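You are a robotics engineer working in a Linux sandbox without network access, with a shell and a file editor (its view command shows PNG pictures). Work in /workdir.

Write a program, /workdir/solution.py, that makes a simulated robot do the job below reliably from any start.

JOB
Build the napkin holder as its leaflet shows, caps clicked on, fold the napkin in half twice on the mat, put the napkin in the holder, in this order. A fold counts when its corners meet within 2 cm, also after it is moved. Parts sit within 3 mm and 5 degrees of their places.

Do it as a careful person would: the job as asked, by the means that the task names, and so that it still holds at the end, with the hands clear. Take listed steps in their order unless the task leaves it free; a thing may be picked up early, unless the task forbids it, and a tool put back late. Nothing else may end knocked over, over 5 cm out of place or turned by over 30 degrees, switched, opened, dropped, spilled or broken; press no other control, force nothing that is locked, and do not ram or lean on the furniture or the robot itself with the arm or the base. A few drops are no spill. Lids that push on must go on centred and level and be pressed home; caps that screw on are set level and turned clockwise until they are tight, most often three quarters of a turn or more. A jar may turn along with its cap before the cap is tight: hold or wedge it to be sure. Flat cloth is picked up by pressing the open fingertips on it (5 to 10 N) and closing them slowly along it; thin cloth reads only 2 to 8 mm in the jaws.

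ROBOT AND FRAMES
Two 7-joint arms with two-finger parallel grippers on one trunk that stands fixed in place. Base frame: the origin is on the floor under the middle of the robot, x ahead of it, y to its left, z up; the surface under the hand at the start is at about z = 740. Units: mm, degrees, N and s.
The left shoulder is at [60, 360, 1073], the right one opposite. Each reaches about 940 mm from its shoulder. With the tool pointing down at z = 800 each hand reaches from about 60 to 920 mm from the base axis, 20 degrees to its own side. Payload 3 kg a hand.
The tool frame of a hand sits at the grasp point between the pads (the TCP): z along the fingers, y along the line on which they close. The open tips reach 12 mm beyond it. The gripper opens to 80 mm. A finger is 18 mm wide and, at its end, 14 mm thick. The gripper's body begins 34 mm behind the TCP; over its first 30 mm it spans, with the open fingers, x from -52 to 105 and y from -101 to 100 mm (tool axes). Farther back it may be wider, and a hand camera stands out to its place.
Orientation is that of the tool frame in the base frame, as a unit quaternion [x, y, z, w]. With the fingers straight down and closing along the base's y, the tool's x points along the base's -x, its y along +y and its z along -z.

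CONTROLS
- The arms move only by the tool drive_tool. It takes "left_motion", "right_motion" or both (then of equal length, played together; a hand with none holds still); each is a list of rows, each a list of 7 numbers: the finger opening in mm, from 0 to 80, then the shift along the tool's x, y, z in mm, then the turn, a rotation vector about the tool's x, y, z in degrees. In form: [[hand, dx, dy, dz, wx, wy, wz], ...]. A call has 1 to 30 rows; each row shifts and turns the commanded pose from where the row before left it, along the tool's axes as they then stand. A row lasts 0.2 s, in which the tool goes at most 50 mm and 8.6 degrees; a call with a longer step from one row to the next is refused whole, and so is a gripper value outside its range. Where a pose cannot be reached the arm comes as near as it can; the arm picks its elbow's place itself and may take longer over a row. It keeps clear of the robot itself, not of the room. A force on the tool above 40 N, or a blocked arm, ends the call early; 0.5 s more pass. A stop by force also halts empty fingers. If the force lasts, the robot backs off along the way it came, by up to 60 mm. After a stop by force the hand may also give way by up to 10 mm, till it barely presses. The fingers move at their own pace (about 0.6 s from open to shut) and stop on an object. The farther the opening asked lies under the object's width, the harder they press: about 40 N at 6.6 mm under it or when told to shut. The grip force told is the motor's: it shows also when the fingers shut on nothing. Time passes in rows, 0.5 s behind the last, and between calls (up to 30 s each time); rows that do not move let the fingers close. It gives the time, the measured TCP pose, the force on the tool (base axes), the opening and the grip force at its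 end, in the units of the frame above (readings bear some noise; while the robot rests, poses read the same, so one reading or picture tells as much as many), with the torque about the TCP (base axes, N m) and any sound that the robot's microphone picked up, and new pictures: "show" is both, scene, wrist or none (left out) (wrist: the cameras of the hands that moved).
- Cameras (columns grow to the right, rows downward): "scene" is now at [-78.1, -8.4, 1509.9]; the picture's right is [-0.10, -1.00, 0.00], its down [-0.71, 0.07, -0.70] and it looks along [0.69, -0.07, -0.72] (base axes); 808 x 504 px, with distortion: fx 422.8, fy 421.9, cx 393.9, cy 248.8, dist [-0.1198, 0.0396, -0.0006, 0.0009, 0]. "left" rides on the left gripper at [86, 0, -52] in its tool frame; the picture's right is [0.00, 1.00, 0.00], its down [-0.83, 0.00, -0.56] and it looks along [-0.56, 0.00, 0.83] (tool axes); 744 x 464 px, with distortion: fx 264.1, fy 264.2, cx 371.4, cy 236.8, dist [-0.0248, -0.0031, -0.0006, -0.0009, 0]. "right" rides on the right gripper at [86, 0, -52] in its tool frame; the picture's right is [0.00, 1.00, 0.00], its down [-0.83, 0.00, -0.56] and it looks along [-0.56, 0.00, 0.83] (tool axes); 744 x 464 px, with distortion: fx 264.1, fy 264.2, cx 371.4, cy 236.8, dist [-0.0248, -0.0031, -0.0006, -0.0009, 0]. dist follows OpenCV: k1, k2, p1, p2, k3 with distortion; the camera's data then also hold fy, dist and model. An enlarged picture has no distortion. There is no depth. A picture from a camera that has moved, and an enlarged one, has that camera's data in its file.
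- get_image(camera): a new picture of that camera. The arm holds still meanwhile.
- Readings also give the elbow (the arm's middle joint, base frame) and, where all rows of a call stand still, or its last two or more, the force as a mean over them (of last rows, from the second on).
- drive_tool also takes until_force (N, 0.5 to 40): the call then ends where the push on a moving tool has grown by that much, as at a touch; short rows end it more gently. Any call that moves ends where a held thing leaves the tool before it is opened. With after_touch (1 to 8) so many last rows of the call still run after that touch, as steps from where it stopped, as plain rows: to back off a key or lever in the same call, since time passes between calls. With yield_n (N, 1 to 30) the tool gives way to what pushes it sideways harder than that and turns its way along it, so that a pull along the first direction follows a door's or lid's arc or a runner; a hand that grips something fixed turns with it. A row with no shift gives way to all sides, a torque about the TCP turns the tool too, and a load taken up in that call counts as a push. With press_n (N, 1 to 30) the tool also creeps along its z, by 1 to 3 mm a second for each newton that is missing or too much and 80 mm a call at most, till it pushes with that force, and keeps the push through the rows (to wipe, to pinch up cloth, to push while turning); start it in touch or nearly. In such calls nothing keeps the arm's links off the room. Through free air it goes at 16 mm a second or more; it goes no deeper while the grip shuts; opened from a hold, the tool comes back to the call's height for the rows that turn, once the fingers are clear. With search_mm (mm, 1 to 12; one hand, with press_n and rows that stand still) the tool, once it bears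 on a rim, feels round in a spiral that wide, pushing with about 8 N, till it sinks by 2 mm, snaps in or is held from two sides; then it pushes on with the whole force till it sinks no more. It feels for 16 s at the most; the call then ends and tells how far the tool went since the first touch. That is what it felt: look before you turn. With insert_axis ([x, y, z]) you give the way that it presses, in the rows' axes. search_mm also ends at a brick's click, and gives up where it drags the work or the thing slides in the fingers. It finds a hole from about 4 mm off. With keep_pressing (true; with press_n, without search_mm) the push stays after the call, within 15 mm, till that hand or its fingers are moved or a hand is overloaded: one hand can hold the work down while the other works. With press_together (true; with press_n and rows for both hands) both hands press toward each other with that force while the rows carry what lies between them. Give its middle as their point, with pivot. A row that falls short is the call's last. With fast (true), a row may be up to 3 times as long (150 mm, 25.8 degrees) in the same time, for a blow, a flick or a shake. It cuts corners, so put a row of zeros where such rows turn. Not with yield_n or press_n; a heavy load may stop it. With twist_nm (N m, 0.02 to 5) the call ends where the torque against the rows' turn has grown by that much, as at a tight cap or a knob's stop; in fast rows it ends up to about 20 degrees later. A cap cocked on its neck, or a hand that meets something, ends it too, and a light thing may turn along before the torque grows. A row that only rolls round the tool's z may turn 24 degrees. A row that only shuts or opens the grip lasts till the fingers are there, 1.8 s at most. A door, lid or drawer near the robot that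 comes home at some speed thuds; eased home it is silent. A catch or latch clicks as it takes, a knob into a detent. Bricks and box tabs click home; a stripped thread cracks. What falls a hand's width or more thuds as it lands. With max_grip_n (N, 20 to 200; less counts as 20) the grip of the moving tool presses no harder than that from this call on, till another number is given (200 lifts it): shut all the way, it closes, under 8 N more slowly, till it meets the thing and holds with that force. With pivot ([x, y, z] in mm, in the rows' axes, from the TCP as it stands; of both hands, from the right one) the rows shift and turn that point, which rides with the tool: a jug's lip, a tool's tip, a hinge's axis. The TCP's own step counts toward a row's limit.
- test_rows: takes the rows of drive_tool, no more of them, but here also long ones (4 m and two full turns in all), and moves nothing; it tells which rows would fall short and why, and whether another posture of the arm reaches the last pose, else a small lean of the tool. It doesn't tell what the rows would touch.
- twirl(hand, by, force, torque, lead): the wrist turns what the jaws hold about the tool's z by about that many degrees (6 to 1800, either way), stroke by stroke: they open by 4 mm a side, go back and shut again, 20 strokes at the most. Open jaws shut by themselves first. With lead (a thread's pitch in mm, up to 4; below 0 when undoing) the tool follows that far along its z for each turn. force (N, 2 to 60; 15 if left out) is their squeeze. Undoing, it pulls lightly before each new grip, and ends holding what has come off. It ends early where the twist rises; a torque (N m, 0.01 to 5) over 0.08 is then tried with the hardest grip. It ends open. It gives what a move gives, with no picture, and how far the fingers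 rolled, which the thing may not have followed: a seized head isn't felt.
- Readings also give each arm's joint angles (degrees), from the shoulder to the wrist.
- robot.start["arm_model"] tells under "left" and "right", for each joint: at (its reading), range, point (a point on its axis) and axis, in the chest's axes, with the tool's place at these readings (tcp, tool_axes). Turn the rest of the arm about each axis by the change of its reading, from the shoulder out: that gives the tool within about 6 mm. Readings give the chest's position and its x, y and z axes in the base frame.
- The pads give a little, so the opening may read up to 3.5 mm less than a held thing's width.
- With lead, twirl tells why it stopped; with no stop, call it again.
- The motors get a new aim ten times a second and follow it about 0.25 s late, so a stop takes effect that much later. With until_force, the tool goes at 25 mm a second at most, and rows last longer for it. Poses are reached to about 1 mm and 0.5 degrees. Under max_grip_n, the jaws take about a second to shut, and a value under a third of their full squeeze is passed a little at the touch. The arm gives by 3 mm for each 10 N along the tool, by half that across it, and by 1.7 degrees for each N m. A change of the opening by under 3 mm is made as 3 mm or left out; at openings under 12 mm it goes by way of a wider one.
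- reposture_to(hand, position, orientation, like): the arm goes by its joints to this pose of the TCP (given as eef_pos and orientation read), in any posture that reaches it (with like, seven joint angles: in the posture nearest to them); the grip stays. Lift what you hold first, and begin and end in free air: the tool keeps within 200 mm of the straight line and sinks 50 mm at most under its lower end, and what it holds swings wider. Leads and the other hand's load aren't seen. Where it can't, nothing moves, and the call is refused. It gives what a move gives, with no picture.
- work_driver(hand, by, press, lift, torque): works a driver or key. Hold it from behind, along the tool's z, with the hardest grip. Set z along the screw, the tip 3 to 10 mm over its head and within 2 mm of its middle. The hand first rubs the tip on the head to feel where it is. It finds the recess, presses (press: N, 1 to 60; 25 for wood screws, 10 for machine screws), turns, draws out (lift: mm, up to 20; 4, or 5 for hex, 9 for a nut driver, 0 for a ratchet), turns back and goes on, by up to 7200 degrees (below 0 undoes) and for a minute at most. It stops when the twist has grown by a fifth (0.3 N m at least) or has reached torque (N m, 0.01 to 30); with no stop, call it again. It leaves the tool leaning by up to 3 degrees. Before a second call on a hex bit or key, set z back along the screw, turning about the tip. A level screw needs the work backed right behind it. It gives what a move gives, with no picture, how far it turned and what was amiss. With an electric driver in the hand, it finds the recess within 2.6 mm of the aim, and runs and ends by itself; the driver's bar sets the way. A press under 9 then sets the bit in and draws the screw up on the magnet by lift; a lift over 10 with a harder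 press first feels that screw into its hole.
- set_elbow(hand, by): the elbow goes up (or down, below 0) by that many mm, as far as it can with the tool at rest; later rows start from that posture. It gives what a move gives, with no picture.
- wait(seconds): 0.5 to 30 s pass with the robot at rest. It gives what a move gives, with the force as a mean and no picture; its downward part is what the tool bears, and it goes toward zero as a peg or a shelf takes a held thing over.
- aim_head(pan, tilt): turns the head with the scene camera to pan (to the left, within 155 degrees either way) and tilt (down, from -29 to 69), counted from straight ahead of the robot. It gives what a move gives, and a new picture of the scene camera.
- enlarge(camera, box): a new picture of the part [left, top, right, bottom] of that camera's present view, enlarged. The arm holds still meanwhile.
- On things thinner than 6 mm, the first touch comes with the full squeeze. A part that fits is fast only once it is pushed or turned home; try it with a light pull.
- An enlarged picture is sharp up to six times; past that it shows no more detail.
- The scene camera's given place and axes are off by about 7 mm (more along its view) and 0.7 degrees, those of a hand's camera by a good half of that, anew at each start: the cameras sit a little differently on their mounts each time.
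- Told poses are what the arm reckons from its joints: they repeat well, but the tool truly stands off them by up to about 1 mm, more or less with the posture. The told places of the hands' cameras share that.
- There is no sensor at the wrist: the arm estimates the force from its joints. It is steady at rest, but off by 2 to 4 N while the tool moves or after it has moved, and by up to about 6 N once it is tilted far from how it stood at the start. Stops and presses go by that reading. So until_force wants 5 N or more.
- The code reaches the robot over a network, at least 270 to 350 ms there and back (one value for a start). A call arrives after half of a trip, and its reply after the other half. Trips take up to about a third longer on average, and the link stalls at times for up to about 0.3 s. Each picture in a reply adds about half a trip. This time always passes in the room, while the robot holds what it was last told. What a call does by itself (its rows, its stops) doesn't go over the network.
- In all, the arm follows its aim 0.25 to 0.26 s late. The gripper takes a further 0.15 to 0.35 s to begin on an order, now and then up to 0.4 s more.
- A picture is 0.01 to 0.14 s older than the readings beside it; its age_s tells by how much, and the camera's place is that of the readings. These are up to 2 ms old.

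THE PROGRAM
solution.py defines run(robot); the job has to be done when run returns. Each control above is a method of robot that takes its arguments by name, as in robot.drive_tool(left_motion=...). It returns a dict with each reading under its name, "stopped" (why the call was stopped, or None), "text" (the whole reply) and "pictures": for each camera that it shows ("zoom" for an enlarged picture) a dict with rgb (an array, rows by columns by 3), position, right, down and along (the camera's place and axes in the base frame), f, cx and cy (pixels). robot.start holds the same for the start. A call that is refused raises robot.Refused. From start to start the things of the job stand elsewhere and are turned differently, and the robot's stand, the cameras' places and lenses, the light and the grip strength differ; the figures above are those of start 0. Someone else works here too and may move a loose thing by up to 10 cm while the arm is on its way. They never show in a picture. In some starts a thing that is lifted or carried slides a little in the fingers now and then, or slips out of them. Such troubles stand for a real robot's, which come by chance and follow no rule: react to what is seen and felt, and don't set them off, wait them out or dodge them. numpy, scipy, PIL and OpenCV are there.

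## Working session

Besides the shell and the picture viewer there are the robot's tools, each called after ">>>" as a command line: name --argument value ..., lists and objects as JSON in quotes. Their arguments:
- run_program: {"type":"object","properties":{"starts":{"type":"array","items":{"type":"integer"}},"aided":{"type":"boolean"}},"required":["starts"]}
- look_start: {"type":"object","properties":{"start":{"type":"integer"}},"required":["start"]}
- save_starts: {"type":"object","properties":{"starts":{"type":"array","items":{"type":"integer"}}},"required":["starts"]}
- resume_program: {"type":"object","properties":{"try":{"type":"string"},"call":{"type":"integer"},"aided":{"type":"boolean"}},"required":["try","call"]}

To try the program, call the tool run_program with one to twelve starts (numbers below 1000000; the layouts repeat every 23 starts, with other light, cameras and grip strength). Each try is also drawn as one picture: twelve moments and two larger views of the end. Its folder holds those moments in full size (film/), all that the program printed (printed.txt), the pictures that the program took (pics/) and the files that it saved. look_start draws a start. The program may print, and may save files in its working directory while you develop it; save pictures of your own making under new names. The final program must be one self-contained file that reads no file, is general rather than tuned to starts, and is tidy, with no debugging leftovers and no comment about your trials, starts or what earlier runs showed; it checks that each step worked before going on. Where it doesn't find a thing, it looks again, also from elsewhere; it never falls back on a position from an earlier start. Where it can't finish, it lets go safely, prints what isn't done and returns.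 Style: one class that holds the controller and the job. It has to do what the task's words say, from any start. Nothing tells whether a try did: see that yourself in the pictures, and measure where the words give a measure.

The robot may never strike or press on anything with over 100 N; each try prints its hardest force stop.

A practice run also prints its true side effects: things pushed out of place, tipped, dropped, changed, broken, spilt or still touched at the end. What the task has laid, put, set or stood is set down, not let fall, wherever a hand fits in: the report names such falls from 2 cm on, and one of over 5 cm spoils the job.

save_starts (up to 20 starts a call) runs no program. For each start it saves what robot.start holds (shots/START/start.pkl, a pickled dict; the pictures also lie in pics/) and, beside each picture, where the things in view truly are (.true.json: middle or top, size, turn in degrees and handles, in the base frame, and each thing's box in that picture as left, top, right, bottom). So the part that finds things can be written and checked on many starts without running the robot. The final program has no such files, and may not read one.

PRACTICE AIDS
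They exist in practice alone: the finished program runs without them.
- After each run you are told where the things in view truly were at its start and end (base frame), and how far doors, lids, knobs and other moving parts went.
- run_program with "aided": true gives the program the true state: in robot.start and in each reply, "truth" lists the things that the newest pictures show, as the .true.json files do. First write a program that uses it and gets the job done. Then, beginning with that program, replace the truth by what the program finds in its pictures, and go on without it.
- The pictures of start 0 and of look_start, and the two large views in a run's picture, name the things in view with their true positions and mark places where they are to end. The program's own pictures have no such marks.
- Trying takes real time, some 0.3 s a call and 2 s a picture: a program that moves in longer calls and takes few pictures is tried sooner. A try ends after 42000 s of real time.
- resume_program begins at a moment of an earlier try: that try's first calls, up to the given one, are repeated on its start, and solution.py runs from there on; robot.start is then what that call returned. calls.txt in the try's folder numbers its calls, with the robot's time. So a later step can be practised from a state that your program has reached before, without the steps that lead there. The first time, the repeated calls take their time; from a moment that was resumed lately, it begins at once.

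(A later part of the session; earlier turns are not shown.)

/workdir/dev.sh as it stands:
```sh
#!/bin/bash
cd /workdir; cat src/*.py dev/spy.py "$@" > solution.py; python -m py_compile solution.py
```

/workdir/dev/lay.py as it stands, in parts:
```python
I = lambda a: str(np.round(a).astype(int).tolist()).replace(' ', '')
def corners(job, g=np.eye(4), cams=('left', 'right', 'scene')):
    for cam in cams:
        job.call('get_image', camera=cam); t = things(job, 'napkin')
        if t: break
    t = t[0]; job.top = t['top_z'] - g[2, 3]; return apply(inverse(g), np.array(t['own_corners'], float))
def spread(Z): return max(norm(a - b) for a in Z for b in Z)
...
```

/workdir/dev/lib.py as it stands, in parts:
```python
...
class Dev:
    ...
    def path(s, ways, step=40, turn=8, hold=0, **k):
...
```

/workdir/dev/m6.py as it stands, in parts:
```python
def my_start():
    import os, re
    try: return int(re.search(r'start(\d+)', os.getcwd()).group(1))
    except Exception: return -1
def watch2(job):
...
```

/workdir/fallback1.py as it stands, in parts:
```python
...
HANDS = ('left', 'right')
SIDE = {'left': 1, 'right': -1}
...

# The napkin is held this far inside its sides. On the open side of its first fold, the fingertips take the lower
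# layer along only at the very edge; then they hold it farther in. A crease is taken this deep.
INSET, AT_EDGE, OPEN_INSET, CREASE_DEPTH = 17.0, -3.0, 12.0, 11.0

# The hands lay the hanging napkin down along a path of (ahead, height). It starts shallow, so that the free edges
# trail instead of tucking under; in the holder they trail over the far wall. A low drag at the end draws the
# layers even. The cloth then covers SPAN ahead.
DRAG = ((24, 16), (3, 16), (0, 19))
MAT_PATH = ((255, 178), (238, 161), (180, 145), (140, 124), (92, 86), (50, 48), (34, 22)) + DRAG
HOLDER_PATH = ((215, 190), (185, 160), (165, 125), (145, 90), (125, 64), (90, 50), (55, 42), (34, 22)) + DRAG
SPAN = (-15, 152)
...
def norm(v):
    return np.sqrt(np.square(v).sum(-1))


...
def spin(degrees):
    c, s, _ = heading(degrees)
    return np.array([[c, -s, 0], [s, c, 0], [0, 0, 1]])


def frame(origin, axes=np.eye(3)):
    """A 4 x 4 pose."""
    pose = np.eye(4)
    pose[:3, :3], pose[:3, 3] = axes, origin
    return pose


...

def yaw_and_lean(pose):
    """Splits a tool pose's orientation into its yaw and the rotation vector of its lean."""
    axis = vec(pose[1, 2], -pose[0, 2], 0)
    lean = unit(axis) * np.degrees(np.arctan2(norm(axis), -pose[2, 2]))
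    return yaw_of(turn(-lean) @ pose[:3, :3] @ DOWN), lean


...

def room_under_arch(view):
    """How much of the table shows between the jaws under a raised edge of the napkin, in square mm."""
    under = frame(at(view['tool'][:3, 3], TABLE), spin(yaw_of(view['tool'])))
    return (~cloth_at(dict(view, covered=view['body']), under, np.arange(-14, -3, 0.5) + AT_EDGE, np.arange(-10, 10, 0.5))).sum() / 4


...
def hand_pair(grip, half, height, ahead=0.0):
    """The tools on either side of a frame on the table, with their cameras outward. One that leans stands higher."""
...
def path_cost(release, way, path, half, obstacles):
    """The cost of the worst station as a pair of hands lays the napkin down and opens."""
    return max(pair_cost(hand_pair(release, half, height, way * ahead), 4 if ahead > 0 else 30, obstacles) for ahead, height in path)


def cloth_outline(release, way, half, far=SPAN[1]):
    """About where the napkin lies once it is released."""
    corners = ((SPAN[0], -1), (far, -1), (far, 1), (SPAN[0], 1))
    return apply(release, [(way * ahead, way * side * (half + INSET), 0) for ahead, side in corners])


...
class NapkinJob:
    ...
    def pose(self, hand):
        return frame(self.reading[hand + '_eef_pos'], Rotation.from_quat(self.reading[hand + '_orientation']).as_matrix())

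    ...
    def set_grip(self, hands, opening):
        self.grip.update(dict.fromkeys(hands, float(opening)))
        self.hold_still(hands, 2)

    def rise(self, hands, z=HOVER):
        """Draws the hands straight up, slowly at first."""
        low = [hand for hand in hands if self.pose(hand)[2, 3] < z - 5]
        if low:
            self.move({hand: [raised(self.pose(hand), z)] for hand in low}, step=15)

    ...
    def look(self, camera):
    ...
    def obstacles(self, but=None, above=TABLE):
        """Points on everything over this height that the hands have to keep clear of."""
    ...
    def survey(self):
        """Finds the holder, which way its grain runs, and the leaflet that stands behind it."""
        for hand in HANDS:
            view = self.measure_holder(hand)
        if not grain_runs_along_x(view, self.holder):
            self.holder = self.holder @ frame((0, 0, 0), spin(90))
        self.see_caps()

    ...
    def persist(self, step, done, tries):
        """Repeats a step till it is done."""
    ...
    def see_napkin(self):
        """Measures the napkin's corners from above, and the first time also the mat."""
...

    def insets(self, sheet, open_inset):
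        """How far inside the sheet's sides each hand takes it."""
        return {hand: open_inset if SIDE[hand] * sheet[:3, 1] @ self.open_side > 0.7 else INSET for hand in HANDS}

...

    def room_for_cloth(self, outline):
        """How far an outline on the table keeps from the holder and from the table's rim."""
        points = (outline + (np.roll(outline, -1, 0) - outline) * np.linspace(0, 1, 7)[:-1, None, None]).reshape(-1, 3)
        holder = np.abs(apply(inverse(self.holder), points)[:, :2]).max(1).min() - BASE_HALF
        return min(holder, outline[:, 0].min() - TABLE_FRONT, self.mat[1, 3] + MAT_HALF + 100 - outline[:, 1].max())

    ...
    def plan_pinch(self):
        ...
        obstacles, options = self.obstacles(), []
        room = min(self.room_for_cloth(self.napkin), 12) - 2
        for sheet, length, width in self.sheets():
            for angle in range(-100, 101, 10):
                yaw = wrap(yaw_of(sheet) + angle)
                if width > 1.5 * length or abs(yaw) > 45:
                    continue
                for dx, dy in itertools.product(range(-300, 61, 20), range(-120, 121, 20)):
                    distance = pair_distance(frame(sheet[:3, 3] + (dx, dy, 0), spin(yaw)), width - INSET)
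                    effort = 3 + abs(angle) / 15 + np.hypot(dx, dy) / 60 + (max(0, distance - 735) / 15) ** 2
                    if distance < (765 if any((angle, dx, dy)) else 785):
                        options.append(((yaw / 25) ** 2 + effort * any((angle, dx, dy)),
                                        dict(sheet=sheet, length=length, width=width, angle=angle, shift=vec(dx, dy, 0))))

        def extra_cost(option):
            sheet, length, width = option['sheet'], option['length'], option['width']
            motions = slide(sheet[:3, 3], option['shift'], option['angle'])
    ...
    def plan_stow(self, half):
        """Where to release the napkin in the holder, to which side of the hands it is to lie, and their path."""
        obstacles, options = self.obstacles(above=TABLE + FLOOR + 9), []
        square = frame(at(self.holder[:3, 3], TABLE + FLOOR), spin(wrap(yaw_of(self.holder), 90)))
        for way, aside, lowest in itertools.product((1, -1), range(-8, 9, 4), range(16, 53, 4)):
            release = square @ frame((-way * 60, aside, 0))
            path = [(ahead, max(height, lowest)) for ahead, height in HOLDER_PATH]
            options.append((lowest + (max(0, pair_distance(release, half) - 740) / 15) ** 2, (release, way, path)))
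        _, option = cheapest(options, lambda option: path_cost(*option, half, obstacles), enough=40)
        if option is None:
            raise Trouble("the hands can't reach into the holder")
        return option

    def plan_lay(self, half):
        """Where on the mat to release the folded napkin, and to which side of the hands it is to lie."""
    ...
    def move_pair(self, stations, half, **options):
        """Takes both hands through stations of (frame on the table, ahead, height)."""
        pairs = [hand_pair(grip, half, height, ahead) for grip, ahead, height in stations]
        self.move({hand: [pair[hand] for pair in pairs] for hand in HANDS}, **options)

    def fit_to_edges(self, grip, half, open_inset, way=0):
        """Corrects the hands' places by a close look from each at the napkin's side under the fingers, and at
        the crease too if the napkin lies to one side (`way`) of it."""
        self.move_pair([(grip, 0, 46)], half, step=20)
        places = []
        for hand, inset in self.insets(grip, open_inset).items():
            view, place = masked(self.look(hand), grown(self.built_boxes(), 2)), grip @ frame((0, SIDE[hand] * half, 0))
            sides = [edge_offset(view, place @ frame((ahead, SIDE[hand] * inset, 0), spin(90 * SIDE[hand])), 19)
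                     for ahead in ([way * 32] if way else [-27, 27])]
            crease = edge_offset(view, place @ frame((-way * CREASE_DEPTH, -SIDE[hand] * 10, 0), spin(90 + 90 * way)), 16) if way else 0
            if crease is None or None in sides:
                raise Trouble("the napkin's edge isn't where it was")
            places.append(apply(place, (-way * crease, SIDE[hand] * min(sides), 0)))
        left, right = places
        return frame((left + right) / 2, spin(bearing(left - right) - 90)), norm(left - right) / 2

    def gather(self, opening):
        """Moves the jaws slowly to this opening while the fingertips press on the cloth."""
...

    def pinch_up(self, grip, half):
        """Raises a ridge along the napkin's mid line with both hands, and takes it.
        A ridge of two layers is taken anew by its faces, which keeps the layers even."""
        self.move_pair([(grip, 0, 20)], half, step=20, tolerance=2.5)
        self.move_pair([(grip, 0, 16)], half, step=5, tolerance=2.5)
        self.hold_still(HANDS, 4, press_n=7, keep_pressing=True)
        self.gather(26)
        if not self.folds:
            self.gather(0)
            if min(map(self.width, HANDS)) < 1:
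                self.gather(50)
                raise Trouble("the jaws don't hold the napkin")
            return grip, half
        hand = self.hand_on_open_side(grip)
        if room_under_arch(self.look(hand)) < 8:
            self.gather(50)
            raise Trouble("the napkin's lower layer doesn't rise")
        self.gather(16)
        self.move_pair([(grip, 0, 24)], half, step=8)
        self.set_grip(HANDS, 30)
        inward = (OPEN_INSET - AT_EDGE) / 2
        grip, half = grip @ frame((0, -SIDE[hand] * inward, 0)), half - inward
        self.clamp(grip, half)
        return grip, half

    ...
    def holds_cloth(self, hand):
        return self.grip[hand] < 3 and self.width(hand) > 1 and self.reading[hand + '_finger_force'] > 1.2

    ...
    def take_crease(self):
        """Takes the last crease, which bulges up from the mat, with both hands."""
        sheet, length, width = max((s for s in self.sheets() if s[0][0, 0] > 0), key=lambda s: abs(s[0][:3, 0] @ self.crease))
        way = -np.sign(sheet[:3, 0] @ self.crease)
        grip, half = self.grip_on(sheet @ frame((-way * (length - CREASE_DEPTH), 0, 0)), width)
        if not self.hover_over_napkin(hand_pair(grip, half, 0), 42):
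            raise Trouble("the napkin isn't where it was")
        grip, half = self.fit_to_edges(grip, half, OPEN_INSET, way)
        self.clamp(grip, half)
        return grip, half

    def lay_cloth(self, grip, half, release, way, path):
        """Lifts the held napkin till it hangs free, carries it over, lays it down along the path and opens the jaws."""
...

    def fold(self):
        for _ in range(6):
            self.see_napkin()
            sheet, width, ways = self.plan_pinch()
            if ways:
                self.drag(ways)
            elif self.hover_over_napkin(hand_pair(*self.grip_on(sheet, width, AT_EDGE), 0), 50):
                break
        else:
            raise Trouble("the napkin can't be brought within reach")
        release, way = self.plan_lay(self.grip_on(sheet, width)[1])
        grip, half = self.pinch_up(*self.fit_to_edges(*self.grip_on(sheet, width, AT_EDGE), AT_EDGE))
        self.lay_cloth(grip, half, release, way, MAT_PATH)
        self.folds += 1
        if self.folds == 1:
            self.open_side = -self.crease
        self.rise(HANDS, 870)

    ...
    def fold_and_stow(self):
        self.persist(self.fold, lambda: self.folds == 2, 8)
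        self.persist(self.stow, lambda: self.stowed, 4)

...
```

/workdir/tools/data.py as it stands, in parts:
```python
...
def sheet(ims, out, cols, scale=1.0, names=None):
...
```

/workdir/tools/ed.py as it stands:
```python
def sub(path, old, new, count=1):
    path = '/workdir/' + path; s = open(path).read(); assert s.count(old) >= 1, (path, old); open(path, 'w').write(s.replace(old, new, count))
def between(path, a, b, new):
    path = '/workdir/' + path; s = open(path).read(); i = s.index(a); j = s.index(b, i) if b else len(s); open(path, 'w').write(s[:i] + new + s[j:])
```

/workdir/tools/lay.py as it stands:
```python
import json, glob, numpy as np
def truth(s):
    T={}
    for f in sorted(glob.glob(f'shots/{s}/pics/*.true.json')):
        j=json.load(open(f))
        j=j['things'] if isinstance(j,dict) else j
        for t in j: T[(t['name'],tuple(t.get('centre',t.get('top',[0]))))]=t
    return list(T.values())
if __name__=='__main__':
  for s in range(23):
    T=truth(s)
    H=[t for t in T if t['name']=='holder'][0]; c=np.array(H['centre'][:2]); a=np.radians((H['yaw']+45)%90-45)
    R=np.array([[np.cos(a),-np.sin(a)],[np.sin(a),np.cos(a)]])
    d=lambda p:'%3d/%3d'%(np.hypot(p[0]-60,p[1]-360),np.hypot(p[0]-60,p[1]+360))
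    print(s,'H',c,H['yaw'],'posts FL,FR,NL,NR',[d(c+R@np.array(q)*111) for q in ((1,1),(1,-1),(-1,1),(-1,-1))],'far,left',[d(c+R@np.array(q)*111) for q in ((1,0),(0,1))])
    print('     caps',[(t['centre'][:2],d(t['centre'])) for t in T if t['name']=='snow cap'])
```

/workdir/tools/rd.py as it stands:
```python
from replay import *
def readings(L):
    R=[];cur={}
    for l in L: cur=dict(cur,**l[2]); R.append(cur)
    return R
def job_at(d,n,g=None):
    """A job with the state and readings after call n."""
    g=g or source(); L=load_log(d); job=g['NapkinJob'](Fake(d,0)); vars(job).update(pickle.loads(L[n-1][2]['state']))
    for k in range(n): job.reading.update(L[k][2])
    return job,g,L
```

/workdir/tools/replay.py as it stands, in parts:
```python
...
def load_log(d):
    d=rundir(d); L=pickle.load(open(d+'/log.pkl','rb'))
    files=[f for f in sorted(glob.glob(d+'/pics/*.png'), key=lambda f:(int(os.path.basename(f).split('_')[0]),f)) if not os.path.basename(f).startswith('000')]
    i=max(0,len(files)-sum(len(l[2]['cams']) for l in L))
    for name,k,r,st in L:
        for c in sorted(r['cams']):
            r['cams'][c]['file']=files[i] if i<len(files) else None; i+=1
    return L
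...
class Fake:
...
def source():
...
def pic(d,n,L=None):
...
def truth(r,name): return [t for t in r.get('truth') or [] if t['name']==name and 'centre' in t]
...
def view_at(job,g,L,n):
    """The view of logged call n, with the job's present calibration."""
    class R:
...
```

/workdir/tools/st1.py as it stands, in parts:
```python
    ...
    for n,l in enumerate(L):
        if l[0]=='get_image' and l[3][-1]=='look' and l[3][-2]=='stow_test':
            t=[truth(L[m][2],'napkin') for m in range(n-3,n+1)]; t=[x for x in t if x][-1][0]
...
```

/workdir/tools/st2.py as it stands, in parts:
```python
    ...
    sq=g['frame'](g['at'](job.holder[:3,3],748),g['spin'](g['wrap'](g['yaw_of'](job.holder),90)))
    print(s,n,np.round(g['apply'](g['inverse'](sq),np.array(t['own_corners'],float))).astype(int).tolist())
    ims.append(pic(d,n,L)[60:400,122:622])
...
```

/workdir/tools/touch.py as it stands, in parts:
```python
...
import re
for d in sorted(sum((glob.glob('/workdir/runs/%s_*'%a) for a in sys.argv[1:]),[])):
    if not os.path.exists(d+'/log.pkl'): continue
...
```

View /workdir/v/a.png

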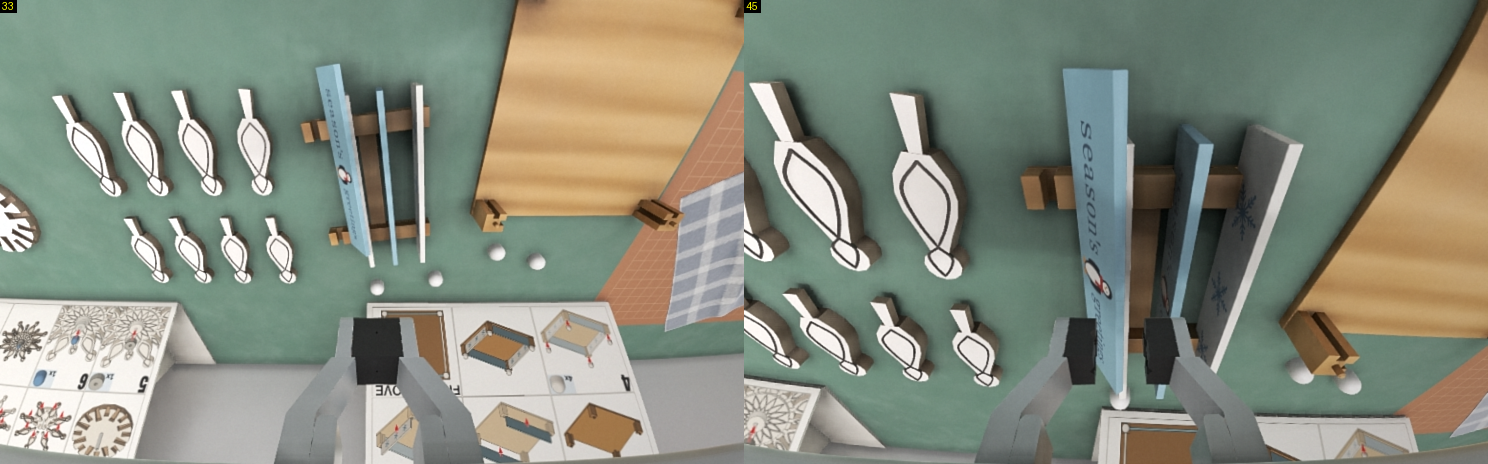

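```bash
cd /workdir/tools && cat > f2.py <<'E'
from rd import *
g=source(); I=lambda a: str(np.round(a).astype(int).tolist()).replace(' ','')
for d in sorted(glob.glob('/workdir/runs/%s_*'%sys.argv[1])):
    L=load_log(d); R=readings(L); out=[]
    for n,l in enumerate(L):
        if l[0]=='get_image' and l[3][-2:]==['pinch_up','look']:
            job,_,_=job_at(d,n+1,g); hand=l[1]['camera']
            P={h:job.pose(h) for h in g['HANDS']}; l_,r_=(P[h][:3,3] for h in g['HANDS']); G=g['frame'](g['at']((l_+r_)/2,740),g['spin'](g['bearing'](l_-r_)-90)); half=np.linalg.norm((l_-r_)[:2])/2
            m=n-1
            while not(L[m][0]=='get_image' and truth(L[m][2],'napkin')): m-=1
            C=g['apply'](g['inverse'](G),np.array(truth(L[m][2],'napkin')[0]['own_corners'],float)); s=g['SIDE'][hand]
            over=s*C[:,1]-half
            v=view_at(job,g,L,n+1); a=g['room_under_arch'](v)
            o='#%d %s arch%d y%s z%s lean%s'%(n+1,hand[0],a,I(over),I(C[:,2]),I([np.linalg.norm(g['yaw_and_lean'](P[h])[1]) for h in g['HANDS']]))
            if a>=8:
                k=n
                while not('clamp' in L[k][3] and L[k][3][-2:]==['pinch_up','clamp']): k+=1
                o+=' '+' '.join('/'.join('%.1f,%d'%(R[j][h+'_width'],R[j][h+'_finger_force']) for h in g['HANDS']) for j in (k,k+1))+' z%s'%I([R[k][h+'_eef_pos'][2] for h in g['HANDS']])
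            out.append(o)
    print(d.split('start')[-1],*out,sep='\n  ')
E
python f2.py 201
```

```text
207
  #254 l arch83 y[-3,-1,-5,-8] z[2,2,1,1] lean[0,0] 4.4,12/2.0,1 4.4,11/2.0,1 z[758,758]
208
  #261 l arch0 y[-6,-5,-7,-9] z[2,2,1,1] lean[0,0]
  #281 l arch1 y[-4,-6,-7,-7] z[2,2,1,1] lean[0,0]
  #301 l arch45 y[-2,-5,-7,-6] z[2,2,1,1] lean[0,0] 4.3,12/2.3,40 4.3,12/2.3,41 z[758,759]
209
  #233 l arch59 y[-4,-4,-8,-7] z[2,2,1,1] lean[1,0] 4.7,9/2.2,0 4.7,8/2.2,0 z[758,758]
210
  #285 l arch0 y[-4,-2,-6,-8] z[2,2,1,1] lean[0,0]
  #305 l arch68 y[-4,-1,-6,-9] z[2,2,1,1] lean[0,1] 5.1,8/4.4,7 5.1,9/4.4,7 z[758,758]
211
  #393 l arch58 y[-5,-5,-10,-11] z[2,1,1,1] lean[0,0] 4.0,16/4.0,13 4.0,16/4.0,12 z[758,758]
212
  #251 l arch0 y[-5,-4,-7,-9] z[2,2,1,1] lean[1,0]
  #270 l arch51 y[-1,-4,-5,-6] z[2,2,1,1] lean[0,0] 4.3,13/2.2,7 4.3,13/2.2,7 z[759,759]
215
  #261 l arch0 y[-6,-7,-10,-11] z[2,2,1,1] lean[1,0]
  #281 l arch51 y[-7,-5,-10,-12] z[2,2,1,1] lean[0,0] 4.4,11/4.0,10 4.4,12/4.0,9 z[758,757]
217
  #272 l arch0 y[-2,-4,-7,-7] z[2,2,1,1] lean[1,0]
  #291 l arch44 y[-3,-2,-4,-8] z[2,2,1,1] lean[1,0] 4.9,9/4.1,4 4.9,8/4.1,5 z[757,759]
220
  #261 l arch66 y[-4,1,-5,-7] z[2,2,1,1] lean[0,0] 4.5,10/4.5,8 4.5,10/4.5,8 z[758,758]
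222
  #272 l arch0 y[-3,-3,-7,-7] z[2,2,1,1] lean[0,0]
  #292 l arch55 y[-2,0,-4,-7] z[2,2,1,1] lean[0,0] 4.4,13/4.0,9 4.4,13/4.0,10 z[758,758]
227
  #267 l arch0 y[-4,-4,-9,-7] z[2,2,1,1] lean[0,0]
  #287 l arch5 y[-3,-3,-7,-8] z[2,2,1,1] lean[0,0]
  #308 l arch0 y[-3,-1,-5,-8] z[2,2,1,1] lean[0,0]
  #328 l arch55 y[-4,-1,-5,-8] z[2,2,1,1] lean[0,0] 4.4,13/3.9,10 4.4,14/3.6,10 z[759,758]
229
```

```bash
cd /workdir/tools && python - <<'E'
from rd import *
ims=[];lab=[]
for s,ns in ((210,(285,305)),(222,(272,292)),(227,(287,308,328)),(207,(254,)),(211,(393,))):
    d='/workdir/runs/201_start%d'%s; L=load_log(d)
    for n in ns: ims.append(pic(d,n,L)[250:400,272:472]); lab.append('%d#%d'%(s,n))
sheet(ims,'/workdir/v/a.png',3,2.0,lab)
E
sed -n '/^#27[5-9] /,/^#310 /p' ../runs/201_start210/spy.txt | cut -c1-170
```

```text
#275 fold>hover_over_napkin  l [483.9, 352.2, 850.5] w50.0 F[2, -2, 2] r [512.9, 199.3, 850.0] w50.0 F[0, 0, 1]
#276 fold>hover_over_napkin camera=left
#277 fold>hover_over_napkin camera=right
#278 g>move_pair  l [484.2, 352.2, 785.4] w50.0 F[0, -1, 2] r [511.9, 200.8, 785.9] w50.0 F[1, 0, 2]
#279 fold>fit_to_edges camera=left
#280 fold>fit_to_edges camera=right
#281 g>move_pair  l [483.8, 351.8, 760.6] w50.0 F[0, 0, 3] r [513.1, 201.1, 761.2] w50.0 F[0, 1, 2]
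#282 g>move_pair  l [484.0, 351.7, 755.4] w50.0 F[1, -1, 2] r [511.9, 200.7, 754.6] w50.0 F[0, 2, 2]
#283 g>pinch_up press_n=7 keep_pressing=True l [484.3, 351.8, 754.3] w50.0 F[0, -1, 5] r [512.6, 201.0, 753.7] w50.0 F[0, 0, 7]
#284 pinch_up>gather press_n=7 keep_pressing=True l [484.1, 350.7, 754.2] w25.2 F[-2, -2, 8] r [512.4, 201.6, 753.7] w26.1 F[0, 0, 8]
#285 g>pinch_up camera=left
#286 pinch_up>gather press_n=7 keep_pressing=True l [484.4, 350.9, 754.1] w49.4 F[1, -2, 8] r [512.5, 201.5, 753.7] w49.6 F[1, -1, 8]
#286    TROUBLE the napkin's lower layer doesn't rise
#287 free_hands>rise  l [484.1, 350.7, 897.1] w49.7 F[0, -3, 1] r [512.3, 200.4, 895.5] w49.7 F[0, 2, 0]
#288 free_hands>rise  l [484.1, 351.4, 900.1] w49.7 F[0, -1, 2] r [512.1, 202.3, 901.4] w49.7 F[0, 1, 0]
#289 park>travel  r [484.6, -701.7, 1015.3] w49.7 F[0, 1, 1]
#290 park>travel  r [480.3, -699.4, 1019.4] w49.7 F[0, 0, 1]
#291 views>travel  l [399.0, 265.5, 1070.1] w49.7 F[-2, -3, -1]
#292 see_napkin>views camera=left
#293 hover_over_napkin>travel  l [470.9, 423.6, 900.3] w49.7 F[1, -2, 2] r [524.8, 129.2, 902.6] w49.7 F[-1, 1, 0]
#294 hover_over_napkin>swing_elbow hand=left position=[470.9, 423.6, 900.3] orientation=[0.64, 0.768, -0.003, 0.002] like=[-43.798545523859225, 35.0, 50.0, 153.1, -30.0, 
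#295 fold>hover_over_napkin  l [483.6, 351.7, 849.7] w49.7 F[1, -2, 2] r [513.2, 201.3, 850.3] w49.7 F[1, 0, 0]
#296 fold>hover_over_napkin camera=left
#297 fold>hover_over_napkin camera=right
#298 g>move_pair  l [484.8, 351.6, 786.2] w49.7 F[1, 0, 2] r [512.8, 200.6, 786.3] w49.7 F[0, 1, 2]
#299 fold>fit_to_edges camera=left
#300 fold>fit_to_edges camera=right
#301 g>move_pair  l [484.2, 351.6, 760.0] w49.7 F[2, -2, 1] r [512.4, 202.2, 759.5] w49.7 F[0, 1, 2]
#302 g>move_pair  l [484.2, 351.5, 756.4] w49.7 F[1, -3, 1] r [512.4, 202.0, 756.3] w49.7 F[-1, -1, 2]
#303 g>pinch_up press_n=7 keep_pressing=True l [484.4, 351.0, 754.0] w49.7 F[2, -2, 6] r [513.1, 202.1, 753.8] w49.7 F[-1, 0, 6]
#304 pinch_up>gather press_n=7 keep_pressing=True l [484.2, 351.3, 753.9] w25.3 F[0, -2, 6] r [513.4, 202.2, 753.8] w25.6 F[-1, 1, 7]
#305 g>pinch_up camera=left
#306 pinch_up>gather press_n=7 keep_pressing=True l [484.1, 351.0, 754.0] w15.6 F[0, -1, 8] r [513.4, 202.1, 753.8] w16.2 F[-1, 1, 7]
#307 g>move_pair  l [483.4, 351.7, 762.5] w15.4 F[0, -3, 0] r [512.2, 201.4, 760.5] w15.8 F[1, 0, -1]
#308 pinch_up>set_grip  l [483.5, 351.4, 762.7] w30.4 F[0, -2, 2] r [512.1, 201.3, 760.6] w29.8 F[0, 0, 0]
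#309 g>move_pair  l [487.0, 337.0, 762.8] w30.4 F[0, -1, 3] r [513.3, 202.5, 763.3] w29.8 F[0, 0, 1]
#310 g>move_pair  l [487.0, 336.7, 758.4] w30.4 F[-1, -1, 1] r [512.8, 201.0, 757.6] w29.8 F[0, 1, 1]
```

View /workdir/v/a.png

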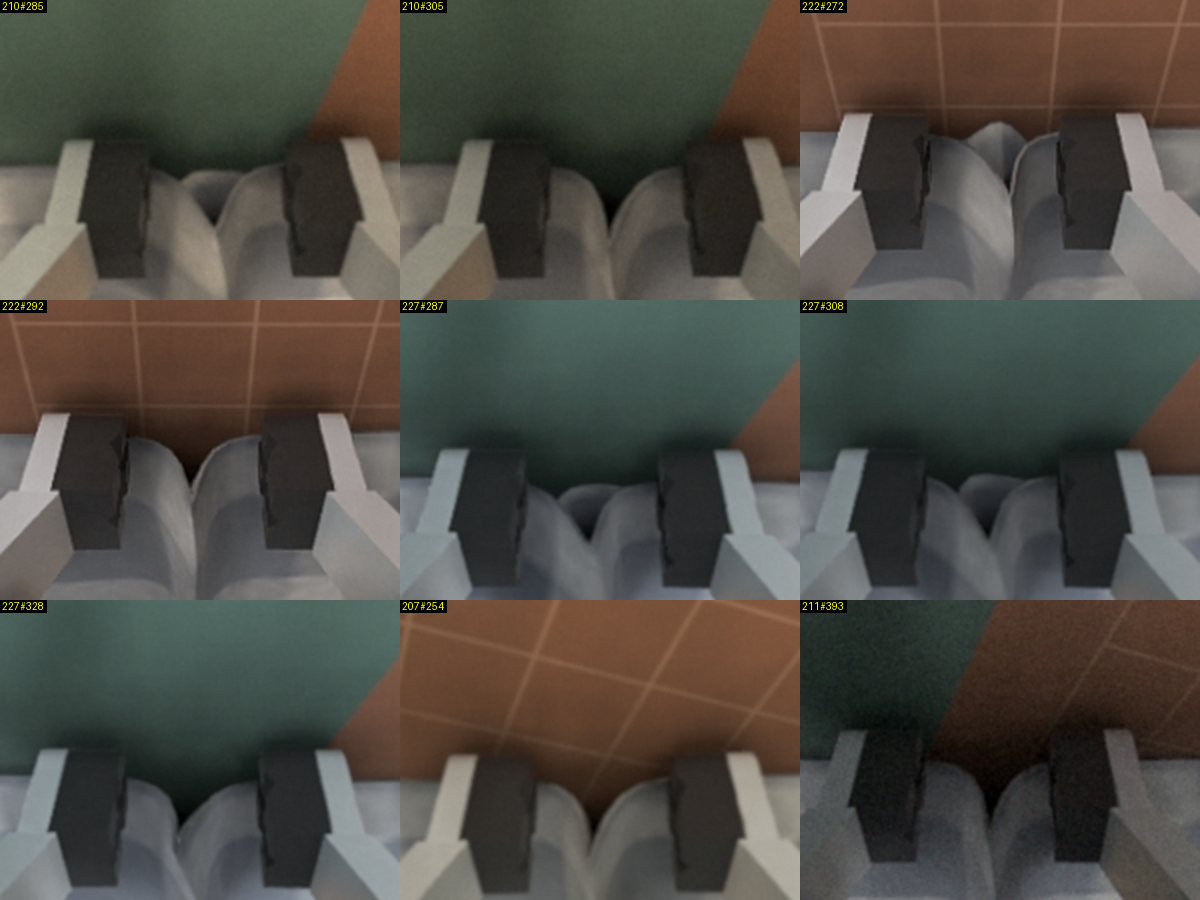

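```bash
cd /workdir/tools && python - <<'E'
from rd import *
ims=[];lab=[]
for s,h in ((211,'left'),(222,'left'),(215,'left'),(207,'right'),(209,'right'),(215,'right')):
    d='/workdir/runs/201_start%d'%s; L=load_log(d)
    n=[n+1 for n,l in enumerate(L) if l[0]=='get_image' and l[3][-3:]==['take_crease','fit_to_edges','look'] and l[1]['camera']==h][0]
    ims.append(pic(d,n,L)[170:420,190:560]); lab.append('%d#%d'%(s,n))
sheet(ims,'/workdir/v/a.png',3,1.2,lab)
E
```

```text
Traceback (most recent call last):
  File "<stdin>", line 5, in <module>
IndexError: list index out of range
```

```bash
cd /workdir/tools && python - <<'E'
from rd import *
ims=[];lab=[]
for s,h in ((211,'left'),(222,'left'),(215,'left'),(207,'right'),(209,'right'),(215,'right')):
    d='/workdir/runs/201_start%d'%s; L=load_log(d)
    ns=[n+1 for n,l in enumerate(L) if l[0]=='get_image' and 'take_crease' in l[3] and 'fit_to_edges' in l[3] and l[1]['camera']==h]
    if not ns: print(s,'none'); continue
    n=ns[0]; ims.append(pic(d,n,L)[170:420,190:560]); lab.append('%d#%d'%(s,n))
sheet(ims,'/workdir/v/a.png',3,1.2,lab)
E
```

```text
207 none
```

View /workdir/v/a.png

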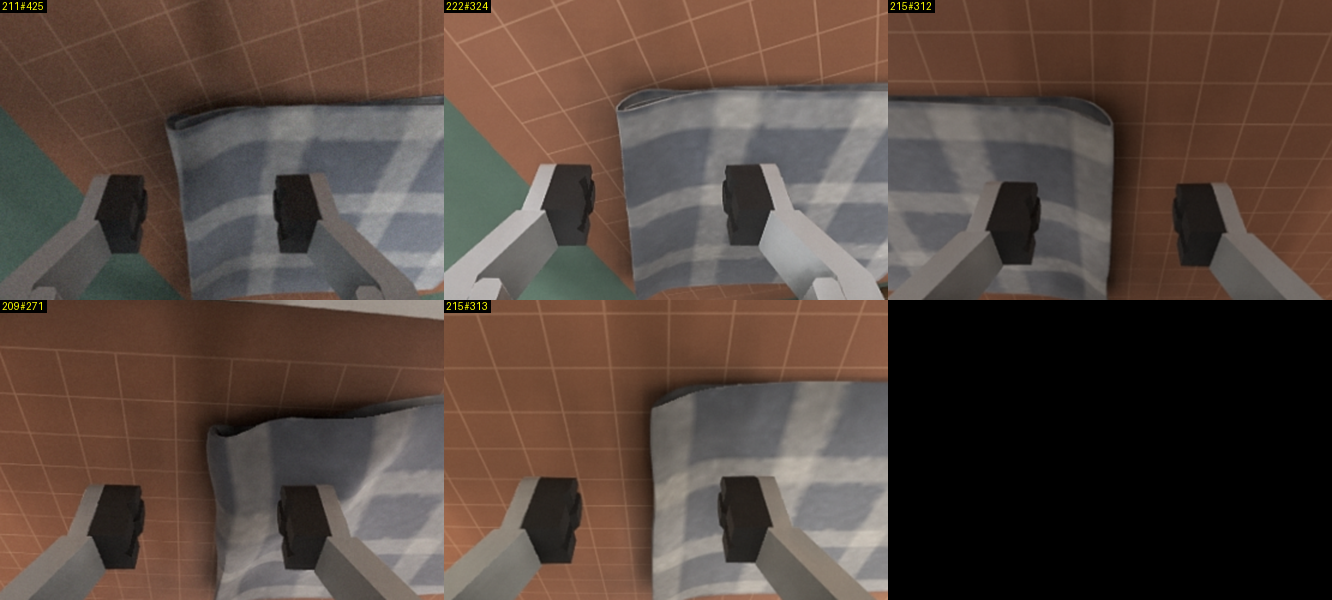

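```bash
cd /workdir/tools && cat ed.py && python - <<'E'
from ed import *
sub('00_head', '''# The napkin is held this far inside its sides. On the open side of its first fold, the fingertips take the lower
# layer along only at the very edge; then they hold it farther in. A crease is taken this deep.
INSET, AT_EDGE, OPEN_INSET, CREASE_DEPTH = 17.0, -3.0, 12.0, 11.0
''', '''# How far inside the napkin's sides the hands work: on the open side of its first fold, and on any other. Of two
# layers, the fingertips gather the lower one only at the very edge; then they hold them farther in.
GATHERING, HOLDING = (-3.0, 9.0), (12.0, 17.0)
CREASE_DEPTH = 11.0
''')
sub('00_head', '''# The hands lay the hanging napkin down along a path of (ahead, height). It starts shallow, so that the free edges
# trail instead of tucking under; in the holder they trail over the far wall. A low drag at the end draws the
# layers even. The cloth then covers SPAN ahead.''', '''# The hands lay the hanging napkin down along a path of (ahead, height). It starts shallow, so that the free edges
# trail instead of tucking under. A low drag at the end draws the layers even. The cloth then covers SPAN ahead.''')
between('00_head', 'HOLDER_PATH =', 'SPAN =', 'HOLDER_PATH = ((162, 180), (162, 162), (122, 146), (90, 120), (57, 84), (30, 46), (15, 22), (3, 16), (0, 19))\n')
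sub('28_arm', '(half + INSET)', '(half + HOLDING[1])')
sub('27_find', 'np.arange(-14, -3, 0.5) + AT_EDGE', 'np.arange(-14, -3, 0.5) + GATHERING[0]')
between('34_napkin', '    def insets(', '    def room_for_cloth', '''    def insets_on(self, sheet, insets):
        """How far inside the sheet's sides each hand takes it."""
        return {hand: insets[0] if SIDE[hand] * sheet[:3, 1] @ self.open_side > 0.7 else insets[1] for hand in HANDS}

    def grip_on(self, sheet, width, insets=HOLDING):
        """The frame between the hands on the sheet's y axis, and half their distance."""
        left, right = (width - inset for inset in self.insets_on(sheet, insets).values())
        return sheet @ frame((0, (left - right) / 2, 0)), (left + right) / 2

''')
sub('34_napkin', 'spin(yaw)), width - INSET)', 'spin(yaw)), width - HOLDING[1])')
sub('34_napkin', 'def fit_to_edges(self, grip, half, open_inset, way=0):', 'def fit_to_edges(self, grip, half, insets, way=0):')
sub('34_napkin', 'self.insets(grip, open_inset).items()', 'self.insets_on(grip, insets).items()')
sub('34_napkin', '''        inward = (OPEN_INSET - AT_EDGE) / 2
        grip, half = grip @ frame((0, -SIDE[hand] * inward, 0)), half - inward
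''', '''        grip, half = self.grip_on(grip, half, np.subtract(HOLDING, GATHERING))
''')
sub('34_napkin', 'self.fit_to_edges(grip, half, OPEN_INSET, way)', 'self.fit_to_edges(grip, half, HOLDING, way)')
sub('34_napkin', '''    def fold(self):
        for _ in range(6):''', '''    def fold(self):
        insets = GATHERING if self.folds else HOLDING
        for _ in range(6):''')
sub('34_napkin', 'hand_pair(*self.grip_on(sheet, width, AT_EDGE), 0)', 'hand_pair(*self.grip_on(sheet, width, insets), 0)')
sub('34_napkin', 'self.fit_to_edges(*self.grip_on(sheet, width, AT_EDGE), AT_EDGE)', 'self.fit_to_edges(*self.grip_on(sheet, width, insets), insets)')
sub('34_napkin', 'release = square @ frame((-way * 60, aside, 0))', 'release = square @ frame((-way * 72, aside, 0))')
sub('34_napkin', 'self.folds == 2, 8)', 'self.folds == 2, 12)')
E
grep -n "INSET\|AT_EDGE" ../src/*.py; cat ../dev/m5.py | tail -25
```

```text
def sub(path, old, new, count=1):
    path = '/workdir/' + path; s = open(path).read(); assert s.count(old) >= 1, (path, old); open(path, 'w').write(s.replace(old, new, count))
def between(path, a, b, new):
    path = '/workdir/' + path; s = open(path).read(); i = s.index(a); j = s.index(b, i) if b else len(s); open(path, 'w').write(s[:i] + new + s[j:])
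../src/00_head.py:31:INSET, AT_EDGE, OPEN_INSET, CREASE_DEPTH = 17.0, -3.0, 12.0, 11.0
../src/27_find.py:108:    return (~cloth_at(dict(view, covered=view['body']), under, np.arange(-14, -3, 0.5) + AT_EDGE, np.arange(-10, 10, 0.5))).sum() / 4
../src/28_arm.py:137:    return apply(release, [(way * ahead, way * side * (half + INSET), 0) for ahead, side in corners])
../src/34_napkin.py:31:        return {hand: open_inset if SIDE[hand] * sheet[:3, 1] @ self.open_side > 0.7 else INSET for hand in HANDS}
../src/34_napkin.py:33:    def grip_on(self, sheet, width, open_inset=OPEN_INSET):
../src/34_napkin.py:65:                    distance = pair_distance(frame(sheet[:3, 3] + (dx, dy, 0), spin(yaw)), width - INSET)
../src/34_napkin.py:221:        inward = (OPEN_INSET - AT_EDGE) / 2
../src/34_napkin.py:256:        grip, half = self.fit_to_edges(grip, half, OPEN_INSET, way)
../src/34_napkin.py:281:            elif self.hover_over_napkin(hand_pair(*self.grip_on(sheet, width, AT_EDGE), 0), 50):
../src/34_napkin.py:286:        grip, half = self.pinch_up(*self.fit_to_edges(*self.grip_on(sheet, width, AT_EDGE), AT_EDGE))
    edge = edge_offset
    def edge2(*a): r = edge(*a); job.dev.append('%s' % (None if r is None else round(r)) if r is None or abs(r) > 5 else ''); return r
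    globals()['edge_offset'] = edge2
    def hung(n, a, r):
        if a[0][-1][2] < 170: return ''
        if len(a[0]) == 2 or not job.folds: return ''
        C, _ = corners_now(); return 'H%s' % np.round(job.pose('left')[2, 3] - C[:, 2]).astype(int).tolist() if C is not None else ''
    wrap_('move_pair', hung)
    wrap_('see_napkin', lambda n, a, r: 'see(%.2f %s)' % (r, 'x'.join('%d' % norm(b - c) for c, b in sides_of(job.napkin))) if job.dev and job.dev[-1][:4] == 'LAID' else '')
    arch = room_under_arch
    def arch2(*a): r = arch(*a); job.dev.append('arch%d' % r); return r
    globals()['room_under_arch'] = arch2
    def ti(self, *a): Exception.__init__(self, *a); note('   TROUBLE', *a); job.dev.append('!%s#%d' % (a[0][:40], len(_LOG)))
    Trouble.__init__ = ti
    obstacles = job.obstacles
    def obs(but=None):
        k = job.seated, job.capped; job.seated = job.capped = {0, 1, 2, 3}
        r = obstacles(but); job.seated, job.capped = k; return r
    job.obstacles = obs
def main(job):
    watch2(job); del job.obstacles; b = job.build
    def build(): b(); job.dev.append('BUILT@%d' % len(_LOG))
    job.build = build
    try: job.run()
    finally: open('summary.txt', 'w').write(' '.join(x for x in job.dev if x).replace(', ', ','))Traceback (most recent call last):
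  File "<stdin>", line 2, in <module>
  File "/workdir/tools/ed.py", line 2, in sub
    path = '/workdir/' + path; s = open(path).read(); assert s.count(old) >= 1, (path, old); open(path, 'w').write(s.replace(old, new, count))
                                   ~~~~^^^^^^
FileNotFoundError: [Errno 2] No such file or directory: '/workdir/00_head'
```

```bash
cd /workdir/tools && sed -i "s#path = '/workdir/' + path;#path = '/workdir/' + (path if '.' in path else 'src/%s.py' % path);#" ed.py && python - <<'E'
from ed import *
sub('00_head', '''# The napkin is held this far inside its sides. On the open side of its first fold, the fingertips take the lower
# layer along only at the very edge; then they hold it farther in. A crease is taken this deep.
INSET, AT_EDGE, OPEN_INSET, CREASE_DEPTH = 17.0, -3.0, 12.0, 11.0
''', '''# How far inside the napkin's sides the hands work: on the open side of its first fold, and on any other. Of two
# layers, the fingertips gather the lower one only at the very edge; then they hold them farther in.
GATHERING, HOLDING = (-3.0, 9.0), (12.0, 17.0)
CREASE_DEPTH = 11.0
''')
sub('00_head', '''# trail instead of tucking under; in the holder they trail over the far wall. A low drag at the end draws the
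# layers even. The cloth then covers SPAN ahead.''', '''# trail instead of tucking under. A low drag at the end draws the layers even. The cloth then covers SPAN ahead.''')
between('00_head', 'HOLDER_PATH =', 'SPAN =', 'HOLDER_PATH = ((140, 185), (162, 178), (158, 162), (118, 146), (86, 120), (54, 84), (28, 46), (14, 22), (3, 16), (0, 19))\n')
sub('28_arm', '(half + INSET)', '(half + HOLDING[1])')
sub('28_arm', '4 if ahead > 0 else 30', '4 if ahead > 0 else 12')
sub('27_find', 'np.arange(-14, -3, 0.5) + AT_EDGE', 'np.arange(-14, -3, 0.5) + GATHERING[0]')
between('34_napkin', '    def insets(', '    def room_for_cloth', '''    def insets_on(self, sheet, insets):
        """How far inside the sheet's sides each hand takes it."""
        return {hand: insets[0] if SIDE[hand] * sheet[:3, 1] @ self.open_side > 0.7 else insets[1] for hand in HANDS}

    def grip_on(self, sheet, width, insets=HOLDING):
        """The frame between the hands on the sheet's y axis, and half their distance."""
        left, right = (width - inset for inset in self.insets_on(sheet, insets).values())
        return sheet @ frame((0, (left - right) / 2, 0)), (left + right) / 2

''')
sub('34_napkin', 'spin(yaw)), width - INSET)', 'spin(yaw)), width - HOLDING[1])')
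sub('34_napkin', 'def fit_to_edges(self, grip, half, open_inset, way=0):', 'def fit_to_edges(self, grip, half, insets, way=0):')
sub('34_napkin', 'self.insets(grip, open_inset).items()', 'self.insets_on(grip, insets).items()')
sub('34_napkin', '''        inward = (OPEN_INSET - AT_EDGE) / 2
        grip, half = grip @ frame((0, -SIDE[hand] * inward, 0)), half - inward
''', '''        grip, half = self.grip_on(grip, half, np.subtract(HOLDING, GATHERING))
''')
sub('34_napkin', 'self.fit_to_edges(grip, half, OPEN_INSET, way)', 'self.fit_to_edges(grip, half, HOLDING, way)')
sub('34_napkin', '''    def fold(self):
        for _ in range(6):''', '''    def fold(self):
        insets = GATHERING if self.folds else HOLDING
        for _ in range(6):''')
sub('34_napkin', 'hand_pair(*self.grip_on(sheet, width, AT_EDGE), 0)', 'hand_pair(*self.grip_on(sheet, width, insets), 0)')
sub('34_napkin', 'self.fit_to_edges(*self.grip_on(sheet, width, AT_EDGE), AT_EDGE)', 'self.fit_to_edges(*self.grip_on(sheet, width, insets), insets)')
sub('34_napkin', 'release = square @ frame((-way * 60, aside, 0))', 'release = square @ frame((-way * 70, aside, 0))')
sub('34_napkin', 'self.folds == 2, 8)', 'self.folds == 2, 12)')
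sub('34_napkin', '''        self.set_grip(HANDS, 30)
        self.open_side = release''', '''        self.set_grip(HANDS, 12)
        self.move_pair([(release, 0, path[-1][1] + 24)], half, step=5, opening=30)
        self.open_side = release''')
E
grep -n "INSET\|AT_EDGE" ../src/*.py; cat > ../dev/s3.py <<'E'
def main(job):
    watch2(job); s = my_start(); closed = (17.0, 9.0, 3.0)[s % 3]; globals()['GATHERING'] = (-3.0, closed); smooth1 = (s // 3) % 2; job.dev.append('c%d s%d' % (closed, smooth1))
    job.survey(); obstacles = job.obstacles
    def obs(*a, **k):
        keep = job.seated, job.capped; job.seated = job.capped = {0, 1, 2, 3}
        r = obstacles(*a, **k); job.seated, job.capped = keep; return r
    job.obstacles = obs; gather = job.gather; lay = job.lay_cloth
    def gather2(o):
        gather(o)
        if o == 26 and job.folds: job.look('right')
    job.gather = gather2
    def lay2(grip, half, release, way, path):
        lay(grip, half, release, way, path)
        if job.folds == 1 or (job.folds == 0 and smooth1):
            Z = corners(job, release); job.dev.append('pre t%d x%s' % (job.top, I(Z[:, 0] * way))); job.look('right')
            job.move_pair([(release, 0, 43)], half, opening=44); job.move_pair([(release, 0, 21)], half, step=6)
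            job.move_pair([(release, -way * 45, 21), (release, -way * 50, 43)], half, step=5)
    job.lay_cloth = lay2
    try:
        job.persist(job.fold, lambda: job.folds == 2, 8)
        def again():
            job.see_napkin(); grip, half = job.take_crease(); release, way = job.plan_lay(half)
            job.lay_cloth(grip, half, release, way, HOLDER_PATH); job.rise(HANDS, 870); Z = corners(job, release); job.stowed = True
            job.dev.append('RELAID[%d] e%d t%d x%s' % (way, spread(Z), job.top, I(Z[:, 0] * way))); job.see_napkin()
        job.persist(again, lambda: job.stowed, 2)
    except Trouble: pass
    finally: open('summary.txt', 'w').write(' '.join(x for x in job.dev if x).replace(', ', ','))
E
cd .. && ./dev.sh dev/m6.py dev/lay.py dev/s3.py
```

```text
(no output)
```

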